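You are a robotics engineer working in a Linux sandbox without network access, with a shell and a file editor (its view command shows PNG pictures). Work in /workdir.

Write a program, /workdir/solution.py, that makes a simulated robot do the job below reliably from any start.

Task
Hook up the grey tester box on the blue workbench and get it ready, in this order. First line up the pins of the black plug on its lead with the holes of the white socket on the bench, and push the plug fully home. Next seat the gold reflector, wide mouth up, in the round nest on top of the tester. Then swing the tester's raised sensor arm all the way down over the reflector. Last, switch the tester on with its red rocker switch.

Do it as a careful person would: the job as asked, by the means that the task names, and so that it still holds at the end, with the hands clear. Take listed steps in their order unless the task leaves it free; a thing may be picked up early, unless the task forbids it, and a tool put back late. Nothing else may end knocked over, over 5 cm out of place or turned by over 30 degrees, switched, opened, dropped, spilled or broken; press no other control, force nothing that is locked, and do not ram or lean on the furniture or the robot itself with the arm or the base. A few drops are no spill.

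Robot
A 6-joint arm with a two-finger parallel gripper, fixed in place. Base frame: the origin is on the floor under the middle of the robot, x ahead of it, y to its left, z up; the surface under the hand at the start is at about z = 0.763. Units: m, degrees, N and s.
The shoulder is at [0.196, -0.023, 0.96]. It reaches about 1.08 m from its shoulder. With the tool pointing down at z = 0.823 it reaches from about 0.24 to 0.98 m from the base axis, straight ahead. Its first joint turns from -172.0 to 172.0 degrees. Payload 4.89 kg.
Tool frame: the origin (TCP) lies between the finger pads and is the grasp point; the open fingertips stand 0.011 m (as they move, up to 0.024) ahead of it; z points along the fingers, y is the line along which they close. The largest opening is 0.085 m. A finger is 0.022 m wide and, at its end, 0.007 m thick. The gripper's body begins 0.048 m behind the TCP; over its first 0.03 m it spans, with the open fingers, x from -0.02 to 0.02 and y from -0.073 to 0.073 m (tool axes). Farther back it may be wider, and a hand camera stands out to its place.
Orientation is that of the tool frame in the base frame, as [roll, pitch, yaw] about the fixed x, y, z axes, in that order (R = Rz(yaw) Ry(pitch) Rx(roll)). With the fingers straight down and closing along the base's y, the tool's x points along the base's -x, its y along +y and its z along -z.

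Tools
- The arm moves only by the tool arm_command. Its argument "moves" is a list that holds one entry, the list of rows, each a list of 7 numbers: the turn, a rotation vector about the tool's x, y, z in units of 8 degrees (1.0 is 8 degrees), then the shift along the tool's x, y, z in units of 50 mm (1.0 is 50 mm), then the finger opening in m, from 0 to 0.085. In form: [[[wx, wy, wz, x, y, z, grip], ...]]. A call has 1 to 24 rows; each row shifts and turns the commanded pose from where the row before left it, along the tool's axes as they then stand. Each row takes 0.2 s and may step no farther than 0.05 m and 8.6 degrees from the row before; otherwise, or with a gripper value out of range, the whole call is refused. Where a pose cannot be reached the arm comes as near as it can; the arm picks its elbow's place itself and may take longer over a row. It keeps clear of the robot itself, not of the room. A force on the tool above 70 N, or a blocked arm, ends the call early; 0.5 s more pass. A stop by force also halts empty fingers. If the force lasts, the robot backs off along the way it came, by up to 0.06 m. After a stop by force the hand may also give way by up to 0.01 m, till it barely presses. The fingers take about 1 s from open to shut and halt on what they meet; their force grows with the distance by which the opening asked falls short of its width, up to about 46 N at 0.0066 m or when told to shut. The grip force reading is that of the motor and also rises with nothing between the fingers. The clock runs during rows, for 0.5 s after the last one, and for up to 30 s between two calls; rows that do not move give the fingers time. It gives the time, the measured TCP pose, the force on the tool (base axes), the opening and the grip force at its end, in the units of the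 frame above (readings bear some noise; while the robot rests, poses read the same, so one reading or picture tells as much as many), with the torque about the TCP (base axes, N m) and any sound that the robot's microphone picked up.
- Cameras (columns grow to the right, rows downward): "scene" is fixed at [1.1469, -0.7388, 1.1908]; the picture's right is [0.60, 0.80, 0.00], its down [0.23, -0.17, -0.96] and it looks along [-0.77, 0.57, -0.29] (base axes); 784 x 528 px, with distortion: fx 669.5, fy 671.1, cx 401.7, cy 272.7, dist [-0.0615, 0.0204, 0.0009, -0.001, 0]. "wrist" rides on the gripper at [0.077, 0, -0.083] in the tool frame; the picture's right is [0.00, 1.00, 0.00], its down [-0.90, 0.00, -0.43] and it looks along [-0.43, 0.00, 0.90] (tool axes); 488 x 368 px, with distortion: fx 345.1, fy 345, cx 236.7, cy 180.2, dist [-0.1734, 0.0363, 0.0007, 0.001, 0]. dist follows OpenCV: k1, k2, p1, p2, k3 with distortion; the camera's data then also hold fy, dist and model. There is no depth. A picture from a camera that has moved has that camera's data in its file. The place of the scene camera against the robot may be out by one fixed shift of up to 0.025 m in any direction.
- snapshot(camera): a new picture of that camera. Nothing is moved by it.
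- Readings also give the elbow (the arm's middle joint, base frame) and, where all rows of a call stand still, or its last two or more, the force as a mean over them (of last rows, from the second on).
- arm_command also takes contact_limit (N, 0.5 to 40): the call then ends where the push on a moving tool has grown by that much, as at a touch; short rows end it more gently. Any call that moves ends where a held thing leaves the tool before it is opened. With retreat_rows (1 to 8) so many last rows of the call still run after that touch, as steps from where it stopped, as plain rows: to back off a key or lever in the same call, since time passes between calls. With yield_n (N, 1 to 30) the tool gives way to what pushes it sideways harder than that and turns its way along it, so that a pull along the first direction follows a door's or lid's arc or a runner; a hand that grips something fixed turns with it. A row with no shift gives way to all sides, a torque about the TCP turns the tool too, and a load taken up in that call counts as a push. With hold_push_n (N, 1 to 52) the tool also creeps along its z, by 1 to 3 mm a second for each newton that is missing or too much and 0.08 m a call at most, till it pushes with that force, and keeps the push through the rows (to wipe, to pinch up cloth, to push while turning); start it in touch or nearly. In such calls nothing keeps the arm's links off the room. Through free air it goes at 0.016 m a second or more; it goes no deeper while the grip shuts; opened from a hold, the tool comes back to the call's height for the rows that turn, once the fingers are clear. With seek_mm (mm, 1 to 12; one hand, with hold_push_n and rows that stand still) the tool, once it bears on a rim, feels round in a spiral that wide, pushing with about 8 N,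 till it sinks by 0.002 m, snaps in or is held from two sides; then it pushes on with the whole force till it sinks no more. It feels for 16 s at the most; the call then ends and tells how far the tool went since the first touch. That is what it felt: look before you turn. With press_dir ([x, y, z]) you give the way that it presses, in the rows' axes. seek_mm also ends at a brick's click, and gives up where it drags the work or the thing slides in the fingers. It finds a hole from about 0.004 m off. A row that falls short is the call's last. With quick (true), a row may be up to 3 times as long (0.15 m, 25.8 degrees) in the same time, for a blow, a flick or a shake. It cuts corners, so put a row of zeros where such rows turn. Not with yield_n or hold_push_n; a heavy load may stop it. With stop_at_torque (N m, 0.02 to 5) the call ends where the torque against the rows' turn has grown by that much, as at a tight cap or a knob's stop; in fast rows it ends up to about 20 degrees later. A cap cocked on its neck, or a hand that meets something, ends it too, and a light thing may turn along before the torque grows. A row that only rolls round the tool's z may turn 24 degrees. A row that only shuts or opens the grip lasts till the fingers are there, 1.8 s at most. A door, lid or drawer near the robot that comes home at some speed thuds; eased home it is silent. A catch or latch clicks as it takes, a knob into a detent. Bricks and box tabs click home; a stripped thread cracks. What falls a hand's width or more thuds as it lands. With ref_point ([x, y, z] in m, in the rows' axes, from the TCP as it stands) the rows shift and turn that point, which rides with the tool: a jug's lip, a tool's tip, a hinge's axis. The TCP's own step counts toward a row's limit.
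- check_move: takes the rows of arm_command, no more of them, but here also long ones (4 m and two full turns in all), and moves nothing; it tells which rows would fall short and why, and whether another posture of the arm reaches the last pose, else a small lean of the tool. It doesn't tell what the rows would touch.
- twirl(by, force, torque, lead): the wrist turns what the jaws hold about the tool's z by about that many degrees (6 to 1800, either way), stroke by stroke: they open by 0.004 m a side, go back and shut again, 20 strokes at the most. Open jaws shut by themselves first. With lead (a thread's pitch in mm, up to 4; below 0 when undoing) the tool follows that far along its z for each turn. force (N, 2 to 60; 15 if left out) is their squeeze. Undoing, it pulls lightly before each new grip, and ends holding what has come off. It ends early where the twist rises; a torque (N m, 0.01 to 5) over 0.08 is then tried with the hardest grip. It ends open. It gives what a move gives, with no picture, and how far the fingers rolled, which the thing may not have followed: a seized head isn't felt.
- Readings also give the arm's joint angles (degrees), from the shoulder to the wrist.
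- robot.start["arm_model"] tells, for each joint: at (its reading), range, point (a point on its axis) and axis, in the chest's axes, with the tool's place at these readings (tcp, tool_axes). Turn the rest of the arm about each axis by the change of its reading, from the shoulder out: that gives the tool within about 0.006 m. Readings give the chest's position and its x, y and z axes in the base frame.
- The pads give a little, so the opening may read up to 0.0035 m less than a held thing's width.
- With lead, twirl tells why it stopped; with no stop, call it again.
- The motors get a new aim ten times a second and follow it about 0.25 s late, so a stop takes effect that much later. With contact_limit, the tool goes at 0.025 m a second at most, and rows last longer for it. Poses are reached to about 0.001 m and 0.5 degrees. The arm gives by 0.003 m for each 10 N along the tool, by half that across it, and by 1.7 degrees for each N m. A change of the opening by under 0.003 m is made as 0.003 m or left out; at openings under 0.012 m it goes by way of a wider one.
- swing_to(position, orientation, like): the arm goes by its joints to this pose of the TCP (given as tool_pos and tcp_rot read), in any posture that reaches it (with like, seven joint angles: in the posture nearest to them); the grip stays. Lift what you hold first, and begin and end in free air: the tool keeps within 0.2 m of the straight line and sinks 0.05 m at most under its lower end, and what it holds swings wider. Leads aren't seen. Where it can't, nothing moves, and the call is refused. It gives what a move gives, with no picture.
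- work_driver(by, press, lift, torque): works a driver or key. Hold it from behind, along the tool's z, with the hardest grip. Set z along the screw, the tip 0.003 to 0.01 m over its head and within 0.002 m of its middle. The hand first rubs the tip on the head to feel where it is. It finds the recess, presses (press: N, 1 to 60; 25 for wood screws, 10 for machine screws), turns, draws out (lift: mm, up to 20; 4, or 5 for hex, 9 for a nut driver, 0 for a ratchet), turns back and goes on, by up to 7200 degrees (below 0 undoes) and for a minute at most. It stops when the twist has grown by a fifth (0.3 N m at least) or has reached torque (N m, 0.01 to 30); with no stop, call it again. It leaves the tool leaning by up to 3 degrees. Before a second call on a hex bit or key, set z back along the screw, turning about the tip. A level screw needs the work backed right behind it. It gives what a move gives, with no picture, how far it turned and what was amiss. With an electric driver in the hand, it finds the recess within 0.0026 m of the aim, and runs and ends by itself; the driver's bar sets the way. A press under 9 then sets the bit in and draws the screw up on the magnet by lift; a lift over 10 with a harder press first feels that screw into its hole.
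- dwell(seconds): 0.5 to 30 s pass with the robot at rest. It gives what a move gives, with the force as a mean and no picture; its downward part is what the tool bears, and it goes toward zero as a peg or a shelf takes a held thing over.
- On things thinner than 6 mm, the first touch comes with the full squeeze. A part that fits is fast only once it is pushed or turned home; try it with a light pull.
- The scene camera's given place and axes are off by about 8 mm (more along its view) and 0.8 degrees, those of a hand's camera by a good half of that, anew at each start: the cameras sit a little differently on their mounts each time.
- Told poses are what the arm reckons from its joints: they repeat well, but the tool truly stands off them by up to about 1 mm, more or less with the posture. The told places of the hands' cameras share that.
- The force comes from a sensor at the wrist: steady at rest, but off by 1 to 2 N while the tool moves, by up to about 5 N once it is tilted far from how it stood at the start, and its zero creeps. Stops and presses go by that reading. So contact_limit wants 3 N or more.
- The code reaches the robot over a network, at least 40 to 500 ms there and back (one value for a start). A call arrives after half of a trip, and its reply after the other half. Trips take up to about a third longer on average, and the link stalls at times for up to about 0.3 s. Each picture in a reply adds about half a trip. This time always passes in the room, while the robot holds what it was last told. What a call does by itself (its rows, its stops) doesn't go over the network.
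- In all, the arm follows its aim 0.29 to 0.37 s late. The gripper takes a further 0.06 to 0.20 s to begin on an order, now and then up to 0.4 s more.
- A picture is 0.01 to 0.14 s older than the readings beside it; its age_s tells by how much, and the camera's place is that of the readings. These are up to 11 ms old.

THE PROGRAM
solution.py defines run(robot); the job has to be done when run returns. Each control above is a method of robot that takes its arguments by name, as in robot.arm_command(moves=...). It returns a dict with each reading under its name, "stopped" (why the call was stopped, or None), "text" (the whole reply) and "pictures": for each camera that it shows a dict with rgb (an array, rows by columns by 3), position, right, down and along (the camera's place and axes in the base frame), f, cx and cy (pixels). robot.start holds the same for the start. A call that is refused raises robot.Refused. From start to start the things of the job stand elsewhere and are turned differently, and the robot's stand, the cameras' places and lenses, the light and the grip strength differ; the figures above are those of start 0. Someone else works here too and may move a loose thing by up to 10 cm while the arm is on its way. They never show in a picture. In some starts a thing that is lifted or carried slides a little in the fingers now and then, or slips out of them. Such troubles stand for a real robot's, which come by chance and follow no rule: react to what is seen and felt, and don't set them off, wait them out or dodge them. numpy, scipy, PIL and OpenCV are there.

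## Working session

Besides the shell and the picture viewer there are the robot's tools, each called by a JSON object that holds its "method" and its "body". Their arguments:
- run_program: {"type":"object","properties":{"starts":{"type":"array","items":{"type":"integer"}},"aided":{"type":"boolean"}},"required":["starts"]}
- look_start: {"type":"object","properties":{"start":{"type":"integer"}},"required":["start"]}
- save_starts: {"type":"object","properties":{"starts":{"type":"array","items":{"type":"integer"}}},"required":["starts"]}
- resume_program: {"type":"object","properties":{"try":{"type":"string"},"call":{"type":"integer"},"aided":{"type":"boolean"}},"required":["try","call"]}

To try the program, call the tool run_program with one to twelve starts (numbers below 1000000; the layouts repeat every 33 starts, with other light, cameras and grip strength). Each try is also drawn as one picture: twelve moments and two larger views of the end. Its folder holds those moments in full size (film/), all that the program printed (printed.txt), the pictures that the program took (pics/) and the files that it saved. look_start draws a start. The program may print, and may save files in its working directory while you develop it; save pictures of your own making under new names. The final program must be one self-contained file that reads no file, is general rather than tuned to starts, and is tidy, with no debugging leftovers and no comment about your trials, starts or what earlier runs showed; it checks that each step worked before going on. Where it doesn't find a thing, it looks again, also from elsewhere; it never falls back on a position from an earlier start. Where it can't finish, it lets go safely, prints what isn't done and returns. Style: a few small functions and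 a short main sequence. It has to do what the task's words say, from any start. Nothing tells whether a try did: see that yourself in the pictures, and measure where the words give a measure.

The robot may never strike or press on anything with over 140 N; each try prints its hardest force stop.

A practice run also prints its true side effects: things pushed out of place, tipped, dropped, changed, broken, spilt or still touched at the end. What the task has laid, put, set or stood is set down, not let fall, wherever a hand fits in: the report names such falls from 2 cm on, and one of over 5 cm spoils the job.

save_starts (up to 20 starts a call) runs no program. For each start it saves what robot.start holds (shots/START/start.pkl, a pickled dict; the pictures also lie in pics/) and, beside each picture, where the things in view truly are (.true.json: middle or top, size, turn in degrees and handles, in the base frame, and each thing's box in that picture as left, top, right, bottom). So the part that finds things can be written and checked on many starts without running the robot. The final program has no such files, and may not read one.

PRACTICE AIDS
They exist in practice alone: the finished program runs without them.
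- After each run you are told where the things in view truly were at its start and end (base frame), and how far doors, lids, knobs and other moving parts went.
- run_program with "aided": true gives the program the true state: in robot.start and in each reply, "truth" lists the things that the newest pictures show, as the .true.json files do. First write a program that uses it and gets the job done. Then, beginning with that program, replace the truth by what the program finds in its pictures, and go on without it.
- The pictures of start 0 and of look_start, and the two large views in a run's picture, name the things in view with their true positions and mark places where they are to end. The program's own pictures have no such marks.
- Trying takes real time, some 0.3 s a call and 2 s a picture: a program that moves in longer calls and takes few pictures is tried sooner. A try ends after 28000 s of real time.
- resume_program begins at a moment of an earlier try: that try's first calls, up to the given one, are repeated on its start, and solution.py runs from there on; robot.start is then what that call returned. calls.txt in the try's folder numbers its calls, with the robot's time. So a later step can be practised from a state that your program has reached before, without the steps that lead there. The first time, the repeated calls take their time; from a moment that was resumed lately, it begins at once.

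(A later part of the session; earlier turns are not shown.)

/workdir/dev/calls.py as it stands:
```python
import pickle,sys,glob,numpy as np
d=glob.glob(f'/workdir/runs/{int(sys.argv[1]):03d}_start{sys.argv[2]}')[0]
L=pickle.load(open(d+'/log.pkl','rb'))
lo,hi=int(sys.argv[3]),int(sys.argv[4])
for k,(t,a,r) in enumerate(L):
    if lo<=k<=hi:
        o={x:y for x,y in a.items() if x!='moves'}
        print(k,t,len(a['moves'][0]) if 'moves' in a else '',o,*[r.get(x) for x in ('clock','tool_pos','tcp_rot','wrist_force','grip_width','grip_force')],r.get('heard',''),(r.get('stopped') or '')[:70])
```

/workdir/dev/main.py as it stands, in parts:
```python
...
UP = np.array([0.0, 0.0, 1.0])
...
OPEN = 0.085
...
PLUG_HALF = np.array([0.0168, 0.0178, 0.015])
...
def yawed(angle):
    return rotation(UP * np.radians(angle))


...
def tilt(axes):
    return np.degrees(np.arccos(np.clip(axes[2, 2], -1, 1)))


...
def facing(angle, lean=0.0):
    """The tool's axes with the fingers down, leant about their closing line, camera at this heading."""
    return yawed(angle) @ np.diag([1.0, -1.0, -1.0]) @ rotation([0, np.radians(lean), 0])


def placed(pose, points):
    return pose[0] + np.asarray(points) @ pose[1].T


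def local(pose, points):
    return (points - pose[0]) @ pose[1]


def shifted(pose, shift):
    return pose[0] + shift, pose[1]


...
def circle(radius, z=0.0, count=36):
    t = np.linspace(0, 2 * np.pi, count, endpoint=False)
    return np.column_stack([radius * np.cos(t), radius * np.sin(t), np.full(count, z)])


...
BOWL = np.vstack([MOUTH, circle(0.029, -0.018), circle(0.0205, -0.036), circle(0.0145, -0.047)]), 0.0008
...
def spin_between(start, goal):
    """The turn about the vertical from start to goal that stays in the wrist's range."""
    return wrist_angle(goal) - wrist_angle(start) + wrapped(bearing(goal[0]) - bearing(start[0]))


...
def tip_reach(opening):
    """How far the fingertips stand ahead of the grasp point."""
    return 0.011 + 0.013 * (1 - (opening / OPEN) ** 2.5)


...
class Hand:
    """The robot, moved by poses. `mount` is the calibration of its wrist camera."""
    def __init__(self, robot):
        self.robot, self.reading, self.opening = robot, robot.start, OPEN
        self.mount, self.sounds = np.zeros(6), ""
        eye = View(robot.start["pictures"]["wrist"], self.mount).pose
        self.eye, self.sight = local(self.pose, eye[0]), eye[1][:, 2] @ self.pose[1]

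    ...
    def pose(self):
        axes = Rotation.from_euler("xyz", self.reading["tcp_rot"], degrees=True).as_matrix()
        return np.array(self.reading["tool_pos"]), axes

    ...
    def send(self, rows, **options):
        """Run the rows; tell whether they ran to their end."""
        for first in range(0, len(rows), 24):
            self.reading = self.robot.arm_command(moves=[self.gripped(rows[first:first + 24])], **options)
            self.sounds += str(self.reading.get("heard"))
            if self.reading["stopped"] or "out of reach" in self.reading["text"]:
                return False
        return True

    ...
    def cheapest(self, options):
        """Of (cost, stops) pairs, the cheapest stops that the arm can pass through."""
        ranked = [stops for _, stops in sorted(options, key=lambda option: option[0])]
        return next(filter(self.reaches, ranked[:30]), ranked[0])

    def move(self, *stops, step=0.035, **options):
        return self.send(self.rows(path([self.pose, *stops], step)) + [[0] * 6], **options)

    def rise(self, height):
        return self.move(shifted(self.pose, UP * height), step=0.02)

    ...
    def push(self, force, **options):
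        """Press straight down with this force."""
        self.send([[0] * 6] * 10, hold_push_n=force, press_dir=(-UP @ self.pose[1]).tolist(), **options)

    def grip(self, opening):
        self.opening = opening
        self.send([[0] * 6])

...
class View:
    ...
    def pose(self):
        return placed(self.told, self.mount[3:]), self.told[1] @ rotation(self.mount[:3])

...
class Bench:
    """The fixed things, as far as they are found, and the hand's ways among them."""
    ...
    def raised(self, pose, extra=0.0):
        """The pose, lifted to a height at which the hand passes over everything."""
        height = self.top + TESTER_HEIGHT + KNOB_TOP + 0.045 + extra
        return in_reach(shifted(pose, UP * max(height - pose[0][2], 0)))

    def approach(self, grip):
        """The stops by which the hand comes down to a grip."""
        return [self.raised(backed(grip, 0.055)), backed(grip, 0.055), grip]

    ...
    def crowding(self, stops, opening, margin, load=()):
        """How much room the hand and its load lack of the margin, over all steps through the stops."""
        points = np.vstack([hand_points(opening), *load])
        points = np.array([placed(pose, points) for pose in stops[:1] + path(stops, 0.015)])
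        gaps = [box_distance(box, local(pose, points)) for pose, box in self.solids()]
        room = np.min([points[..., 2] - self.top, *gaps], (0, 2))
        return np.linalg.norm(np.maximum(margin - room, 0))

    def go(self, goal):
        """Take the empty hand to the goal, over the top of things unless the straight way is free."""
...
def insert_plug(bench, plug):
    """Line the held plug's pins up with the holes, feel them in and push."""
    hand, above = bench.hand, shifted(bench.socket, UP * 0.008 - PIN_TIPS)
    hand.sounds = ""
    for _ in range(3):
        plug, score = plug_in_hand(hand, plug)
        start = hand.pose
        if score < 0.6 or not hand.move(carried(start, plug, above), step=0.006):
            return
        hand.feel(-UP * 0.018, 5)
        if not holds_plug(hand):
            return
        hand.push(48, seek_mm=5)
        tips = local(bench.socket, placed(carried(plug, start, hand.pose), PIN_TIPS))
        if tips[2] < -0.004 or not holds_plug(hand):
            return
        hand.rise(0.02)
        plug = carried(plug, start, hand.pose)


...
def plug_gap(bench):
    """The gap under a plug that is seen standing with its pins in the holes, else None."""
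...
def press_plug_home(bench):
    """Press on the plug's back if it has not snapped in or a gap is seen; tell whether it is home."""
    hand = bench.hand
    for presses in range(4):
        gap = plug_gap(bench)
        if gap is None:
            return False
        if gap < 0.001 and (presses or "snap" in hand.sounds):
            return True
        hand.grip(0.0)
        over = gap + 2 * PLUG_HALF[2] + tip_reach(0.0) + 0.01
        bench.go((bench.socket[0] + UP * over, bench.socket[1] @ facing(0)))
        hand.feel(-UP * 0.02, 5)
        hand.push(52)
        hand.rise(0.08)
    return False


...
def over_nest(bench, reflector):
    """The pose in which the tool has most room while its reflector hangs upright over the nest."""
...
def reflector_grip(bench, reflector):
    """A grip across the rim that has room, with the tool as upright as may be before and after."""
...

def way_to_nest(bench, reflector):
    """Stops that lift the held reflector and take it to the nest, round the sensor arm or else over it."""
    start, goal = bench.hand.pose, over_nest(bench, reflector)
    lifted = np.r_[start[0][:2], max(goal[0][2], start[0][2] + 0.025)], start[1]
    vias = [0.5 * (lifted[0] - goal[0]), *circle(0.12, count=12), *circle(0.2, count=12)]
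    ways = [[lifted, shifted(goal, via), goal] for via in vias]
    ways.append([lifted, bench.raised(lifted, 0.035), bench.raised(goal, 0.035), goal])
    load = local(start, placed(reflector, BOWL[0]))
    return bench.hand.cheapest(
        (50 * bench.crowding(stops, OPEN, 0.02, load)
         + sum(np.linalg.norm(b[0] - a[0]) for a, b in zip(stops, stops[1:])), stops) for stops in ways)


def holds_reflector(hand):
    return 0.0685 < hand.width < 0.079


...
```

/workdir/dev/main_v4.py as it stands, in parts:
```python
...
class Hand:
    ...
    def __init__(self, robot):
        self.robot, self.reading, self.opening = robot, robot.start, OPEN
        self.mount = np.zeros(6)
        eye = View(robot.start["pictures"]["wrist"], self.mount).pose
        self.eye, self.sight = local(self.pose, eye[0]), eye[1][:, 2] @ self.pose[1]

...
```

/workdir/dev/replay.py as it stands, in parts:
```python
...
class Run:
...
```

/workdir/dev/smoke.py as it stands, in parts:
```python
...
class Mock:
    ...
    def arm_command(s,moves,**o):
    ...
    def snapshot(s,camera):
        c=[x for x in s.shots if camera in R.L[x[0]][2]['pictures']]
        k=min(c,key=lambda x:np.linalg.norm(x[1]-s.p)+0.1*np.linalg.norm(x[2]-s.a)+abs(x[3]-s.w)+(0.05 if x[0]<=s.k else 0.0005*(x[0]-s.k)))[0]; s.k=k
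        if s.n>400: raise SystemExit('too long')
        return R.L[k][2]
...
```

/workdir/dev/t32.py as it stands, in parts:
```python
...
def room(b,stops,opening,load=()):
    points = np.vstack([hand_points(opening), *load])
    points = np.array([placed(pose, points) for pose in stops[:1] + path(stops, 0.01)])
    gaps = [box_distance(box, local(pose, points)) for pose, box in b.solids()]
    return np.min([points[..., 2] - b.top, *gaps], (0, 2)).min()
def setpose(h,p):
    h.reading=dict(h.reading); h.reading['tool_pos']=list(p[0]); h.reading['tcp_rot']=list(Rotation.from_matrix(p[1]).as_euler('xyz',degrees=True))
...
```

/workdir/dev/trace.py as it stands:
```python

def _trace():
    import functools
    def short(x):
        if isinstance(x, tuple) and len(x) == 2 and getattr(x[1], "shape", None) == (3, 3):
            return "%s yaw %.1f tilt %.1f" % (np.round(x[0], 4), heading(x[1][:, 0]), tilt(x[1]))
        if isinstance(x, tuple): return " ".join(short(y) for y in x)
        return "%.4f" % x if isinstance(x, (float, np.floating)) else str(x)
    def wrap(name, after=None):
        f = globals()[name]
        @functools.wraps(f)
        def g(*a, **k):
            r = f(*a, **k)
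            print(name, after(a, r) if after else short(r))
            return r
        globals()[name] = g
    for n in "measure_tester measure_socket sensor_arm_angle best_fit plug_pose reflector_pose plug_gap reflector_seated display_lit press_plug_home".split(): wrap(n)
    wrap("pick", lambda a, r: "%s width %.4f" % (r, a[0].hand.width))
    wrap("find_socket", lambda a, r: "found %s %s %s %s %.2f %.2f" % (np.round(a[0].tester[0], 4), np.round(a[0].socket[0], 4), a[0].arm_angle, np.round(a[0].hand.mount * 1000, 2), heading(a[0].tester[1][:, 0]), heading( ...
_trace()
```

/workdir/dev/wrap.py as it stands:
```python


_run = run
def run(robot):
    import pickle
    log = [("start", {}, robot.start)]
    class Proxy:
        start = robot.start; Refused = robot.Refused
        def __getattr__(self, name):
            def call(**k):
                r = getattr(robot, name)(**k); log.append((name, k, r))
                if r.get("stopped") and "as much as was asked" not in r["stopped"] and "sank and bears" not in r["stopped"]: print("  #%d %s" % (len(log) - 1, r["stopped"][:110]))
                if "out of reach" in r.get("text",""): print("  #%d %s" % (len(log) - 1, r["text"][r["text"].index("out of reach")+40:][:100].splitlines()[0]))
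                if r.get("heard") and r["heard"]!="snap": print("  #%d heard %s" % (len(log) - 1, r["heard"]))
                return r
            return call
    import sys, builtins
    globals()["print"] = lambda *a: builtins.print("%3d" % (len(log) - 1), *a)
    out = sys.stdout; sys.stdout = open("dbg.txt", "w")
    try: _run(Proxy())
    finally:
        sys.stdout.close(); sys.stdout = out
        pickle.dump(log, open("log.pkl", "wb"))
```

```bash
cd /workdir/dev; nproc; cat > t33.py <<'EOF'
from t32 import *
import json
from multiprocessing import Pool
def truth(n):
    T={}
    for f in glob.glob(f'/workdir/shots/{n}/**/*.true.json',recursive=True):
        j=json.load(open(f)); 
        for t in (j if isinstance(j,list) else j.get('things',j.get('truth'))): T[t['name']]=t
    return T
R=Run(24,83)
def job(a):
    n,seed=a; T=truth(n); b,h=R.bench,R.hand
    if 'tester nest' not in T or 'gold reflector' not in T: return None
    b.tester=np.array(T['tester nest']['top']),yawed(T['tester nest']['yaw']); b.socket=placed(b.tester,[0.445,0.059,-0.003]),b.tester[1]; b.arm_angle=120
    rng=np.random.default_rng(seed*100+n)
    p=np.array(T['gold reflector']['centre'])+UP*0.0235
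    if seed: p=p+yawed(rng.uniform(0,360))@[rng.uniform(0.04,0.1),0,0]
    refl=p,np.eye(3)
    g=reflector_grip(b,refl); setpose(h,g); load=local(g,placed(refl,BOWL[0]))
    st=way_to_nest(b,refl)
    return n,seed,local(b.tester,p),'grip room %.3f tilt %.0f'%(room(b,b.approach(g),OPEN),180-tilt(g[1])),'HIGH' if len(st)==4 else local(b.tester,st[1][0]),'room %.3f'%room(b,st,OPEN),'load %.3f'%room(b,st,OPEN,load),'spin %.0f'%spin_between(g,st[-1])
if __name__=='__main__':
    with Pool(4) as P:
        for r in P.imap(job,[(n,s) for s in range(int(sys.argv[1])) for n in range(20)]):
            if r: print(*r)
EOF
python - <<'EOF'
s=open('/workdir/dev/main.py').read()
a=s.index('def way_to_nest'); b=s.index('def holds_reflector')
s=s[:a]+'''def way_to_nest(bench, reflector):
    """Stops that lift the held reflector and take it to the nest, round the sensor arm or else over it."""
    start, goal = bench.hand.pose, over_nest(bench, reflector)
    lifted = np.r_[start[0][:2], max(goal[0][2], start[0][2] + 0.025)], start[1]
    load = local(start, placed(reflector, BOWL[0]))
    options = [(1.0, [lifted, bench.raised(lifted, 0.035), bench.raised(goal, 0.035), goal])]
    for via in [0.5 * (lifted[0] - goal[0]), *circle(0.15, count=12), *circle(0.25, count=12)]:
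        length = np.linalg.norm(goal[0] + via - lifted[0]) + np.linalg.norm(via)
        options.append((length, [lifted, shifted(goal, via), goal]))
    return bench.hand.cheapest((cost + 100 * bench.crowding(stops, OPEN, 0.015, load), stops)
                               for cost, stops in options)


'''+s[b:]
open('/workdir/dev/main.py','w').write(s)
EOF
OMP_NUM_THREADS=1 python t33.py 4
```

```text
2
0 0 [-0.093  0.38   0.001] grip room 0.029 tilt 0 [-0.102  0.11   0.069] room 0.015 load 0.015 spin -195
1 0 [-0.198  0.297  0.003] grip room 0.031 tilt 0 [-0.099  0.149  0.069] room 0.015 load 0.015 spin -195
2 0 [0.128 0.284 0.002] grip room 0.030 tilt 0 [-0.189  0.164  0.069] room 0.015 load 0.015 spin -225
3 0 [-0.166  0.253  0.002] grip room 0.030 tilt 0 [-0.083  0.127  0.069] room 0.015 load 0.015 spin -195
4 0 [0.152 0.341 0.001] grip room 0.029 tilt 0 [-0.157  0.194  0.069] room 0.015 load 0.015 spin -225
5 0 [0.029 0.315 0.001] grip room 0.029 tilt 0 [-0.108  0.104  0.069] room 0.015 load 0.015 spin -225
6 0 [-0.07   0.302  0.001] grip room 0.029 tilt 0 [-0.139  0.056  0.069] room 0.028 load 0.015 spin -135
7 0 [-0.165  0.374  0.001] grip room 0.029 tilt 0 [-0.104  0.108  0.069] room 0.015 load 0.015 spin -195
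8 0 [0.101 0.367 0.002] grip room 0.030 tilt 0 [-0.177  0.177  0.069] room 0.015 load 0.015 spin -225
9 0 [-0.206  0.341  0.001] grip room 0.029 tilt 0 [-0.103  0.17   0.069] room 0.015 load 0.015 spin -195
10 0 [-0.176  0.196  0.002] grip room 0.030 tilt 0 [-0.111  0.1    0.069] room 0.018 load 0.015 spin -105
11 0 [0.074 0.369 0.001] grip room 0.029 tilt 0 [-0.102  0.11   0.069] room 0.015 load 0.015 spin -225
13 0 [-0.061  0.383  0.001] grip room 0.029 tilt 0 [-0.094  0.117  0.069] room 0.015 load 0.015 spin -225
14 0 [0.058 0.363 0.002] grip room 0.030 tilt 0 [-0.113  0.098  0.069] room 0.018 load 0.015 spin -135
15 0 [-0.062  0.384  0.001] grip room 0.029 tilt 0 [-0.096  0.115  0.069] room 0.015 load 0.015 spin -195
16 0 [0.081 0.342 0.002] grip room 0.030 tilt 0 [-0.14   0.054  0.069] room 0.016 load 0.015 spin -225
17 0 [0.142 0.235 0.002] grip room 0.030 tilt 0 HIGH room 0.030 load 0.015 spin -195
18 0 [-0.076  0.331  0.002] grip room 0.030 tilt 0 [-0.113  0.098  0.069] room 0.015 load 0.015 spin -195
19 0 [-0.099  0.252  0.002] grip room 0.030 tilt 0 [-0.11   0.102  0.069] room 0.017 load 0.015 spin -135
0 1 [-0.114  0.307  0.001] grip room 0.029 tilt 0 [-0.102  0.11   0.069] room 0.015 load 0.015 spin -195
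1 1 [-0.172  0.242  0.003] grip room 0.031 tilt 0 [-0.086  0.121  0.069] room 0.015 load 0.015 spin -195
2 1 [0.2   0.305 0.002] grip room 0.030 tilt 0 [-0.189  0.164  0.069] room 0.015 load 0.015 spin -225
3 1 [-0.142  0.301  0.002] grip room 0.030 tilt 0 [-0.098  0.113  0.069] room 0.015 load 0.015 spin -195
4 1 [0.126 0.264 0.001] grip room 0.028 tilt 0 HIGH room 0.030 load 0.015 spin -225
5 1 [-0.07   0.305  0.001] grip room 0.029 tilt 0 [-0.108  0.104  0.069] room 0.015 load 0.015 spin -195
6 1 [-0.047  0.266  0.001] grip room 0.029 tilt 0 [-0.139  0.056  0.069] room 0.028 load 0.015 spin -135
7 1 [-0.233  0.365  0.001] grip room 0.029 tilt 0 [-0.104  0.108  0.069] room 0.015 load 0.015 spin 195
8 1 [0.092 0.29  0.002] grip room 0.030 tilt 0 [-0.177  0.177  0.069] room 0.015 load 0.015 spin -225
9 1 [-0.282  0.389  0.001] grip room 0.029 tilt 0 [-0.1    0.111  0.069] room 0.014 load 0.014 spin 195
10 1 [-0.148  0.131  0.002] grip room 0.030 tilt 0 [-0.074  0.065  0.069] room 0.015 load 0.015 spin -225
11 1 [0.124 0.376 0.001] grip room 0.029 tilt 0 [-0.17   0.183  0.069] room 0.015 load 0.015 spin -225
13 1 [-0.016  0.362  0.001] grip room 0.029 tilt 0 [-0.094  0.117  0.069] room 0.015 load 0.015 spin -225
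14 1 [0.022 0.331 0.002] grip room 0.030 tilt 0 [-0.113  0.098  0.069] room 0.018 load 0.015 spin -135
15 1 [-0.132  0.354  0.001] grip room 0.029 tilt 0 [-0.096  0.115  0.069] room 0.015 load 0.015 spin -195
16 1 [0.172 0.36  0.002] grip room 0.030 tilt 0 [-0.157  0.194  0.069] room 0.015 load 0.015 spin -225
17 1 [0.138 0.185 0.002] grip room 0.024 tilt 20 [ 0.236 -0.079  0.069] room 0.009 load 0.009 spin -60
18 1 [-0.037  0.243  0.002] grip room 0.030 tilt 0 [-0.113  0.098  0.069] room 0.018 load 0.015 spin -135
19 1 [-0.055  0.18   0.002] grip room 0.030 tilt 0 [-0.11   0.102  0.069] room 0.017 load 0.015 spin -135
0 2 [-0.172  0.372  0.001] grip room 0.029 tilt 0 [-0.086  0.186  0.069] room 0.014 load 0.014 spin 105
1 2 [-0.149  0.244  0.003] grip room 0.031 tilt 0 [-0.075  0.122  0.069] room 0.015 load 0.015 spin -195
2 2 [0.135 0.35  0.002] grip room 0.030 tilt 0 [-0.189  0.164  0.069] room 0.015 load 0.015 spin -225
3 2 [-0.203  0.205  0.002] grip room 0.030 tilt 0 [-0.102  0.103  0.069] room 0.015 load 0.015 spin -195
4 2 [0.082 0.395 0.001] grip room 0.029 tilt 0 [-0.094  0.117  0.069] room 0.015 load 0.015 spin -225
5 2 [0.041 0.263 0.001] grip room 0.029 tilt 0 [-0.18   0.174  0.069] room 0.015 load 0.015 spin -225
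6 2 [-0.083  0.24   0.001] grip room 0.029 tilt 0 [-0.139  0.056  0.069] room 0.028 load 0.015 spin -135
7 2 [-0.124  0.43   0.001] grip room 0.029 tilt 0 [-0.104  0.108  0.069] room 0.015 load 0.015 spin -195
8 2 [0.14  0.296 0.002] grip room 0.030 tilt 0 [-0.177  0.177  0.069] room 0.015 load 0.015 spin -225
9 2 [-0.162  0.402  0.001] grip room 0.029 tilt 0 [-0.1    0.111  0.069] room 0.014 load 0.014 spin 195
10 2 [-0.24   0.146  0.002] grip room 0.030 tilt 0 [-0.12   0.073  0.069] room 0.023 load 0.015 spin -105
11 2 [0.049 0.426 0.001] grip room 0.029 tilt 0 [-0.102  0.11   0.069] room 0.015 load 0.015 spin -225
13 2 [-0.143  0.378  0.001] grip room 0.029 tilt 0 [-0.14   0.054  0.069] room 0.028 load 0.015 spin -105
14 2 [0.123 0.355 0.002] grip room 0.030 tilt 0 [-0.113  0.098  0.069] room 0.018 load 0.015 spin -135
15 2 [-0.056  0.341  0.001] grip room 0.029 tilt 0 [-0.096  0.115  0.069] room 0.015 load 0.015 spin -195
16 2 [0.095 0.26  0.002] grip room 0.030 tilt 0 HIGH room 0.030 load 0.015 spin -225
17 2 [0.127 0.152 0.002] grip room 0.010 tilt 20 [-0.046  0.246  0.069] room 0.009 load 0.009 spin 180
18 2 [-0.026  0.275  0.002] grip room 0.030 tilt 0 [-0.113  0.098  0.069] room 0.018 load 0.015 spin -135
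19 2 [-0.151  0.228  0.002] grip room 0.030 tilt 0 [-0.11   0.102  0.069] room 0.017 load 0.015 spin -135
0 3 [-0.164  0.361  0.001] grip room 0.029 tilt 0 [-0.102  0.11   0.069] room 0.015 load 0.015 spin -195
1 3 [-0.208  0.348  0.003] grip room 0.031 tilt 0 [-0.104  0.174  0.069] room 0.015 load 0.015 spin -195
2 3 [0.077 0.219 0.002] grip room 0.012 tilt 20 [ 0.245 -0.046  0.069] room 0.010 load 0.010 spin -120
3 3 [-0.109  0.284  0.002] grip room 0.030 tilt 0 [-0.098  0.113  0.069] room 0.013 load 0.013 spin -135
4 3 [0.07  0.386 0.001] grip room 0.029 tilt 0 [-0.094  0.117  0.069] room 0.015 load 0.015 spin -225
5 3 [-0.039  0.27   0.001] grip room 0.029 tilt 0 [-0.108  0.104  0.069] room 0.015 load 0.015 spin -225
6 3 [-0.02   0.272  0.001] grip room 0.029 tilt 0 [-0.139  0.056  0.069] room 0.028 load 0.015 spin -135
7 3 [-0.246  0.372  0.001] grip room 0.029 tilt 0 [-0.104  0.108  0.069] room 0.015 load 0.015 spin 195
8 3 [0.034 0.34  0.002] grip room 0.030 tilt 0 [-0.106  0.106  0.069] room 0.015 load 0.015 spin -225
9 3 [-0.171  0.366  0.001] grip room 0.029 tilt 0 [-0.1    0.111  0.069] room 0.015 load 0.015 spin -195
10 3 [-0.255  0.252  0.002] grip room 0.030 tilt 0 [-0.128  0.126  0.069] room 0.016 load 0.015 spin -105
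11 3 [0.148 0.378 0.001] grip room 0.029 tilt 0 [-0.17   0.183  0.069] room 0.015 load 0.015 spin -225
13 3 [-0.128  0.387  0.001] grip room 0.029 tilt 0 [-0.14   0.054  0.069] room 0.028 load 0.015 spin -105
14 3 [0.088 0.286 0.002] grip room 0.030 tilt 0 [-0.189  0.164  0.069] room 0.018 load 0.015 spin -135
15 3 [-0.118  0.31   0.001] grip room 0.029 tilt 0 [-0.096  0.115  0.069] room 0.015 load 0.015 spin -195
16 3 [0.107 0.308 0.002] grip room 0.030 tilt 0 [-0.157  0.194  0.069] room 0.015 load 0.015 spin -225
17 3 [0.158 0.185 0.002] grip room 0.015 tilt 0 HIGH room 0.021 load 0.015 spin -255
18 3 [-0.028  0.26   0.002] grip room 0.030 tilt 0 [-0.113  0.098  0.069] room 0.018 load 0.015 spin -135
19 3 [-0.022  0.302  0.002] grip room 0.030 tilt 0 [-0.11   0.102  0.069] room 0.017 load 0.015 spin -135
```

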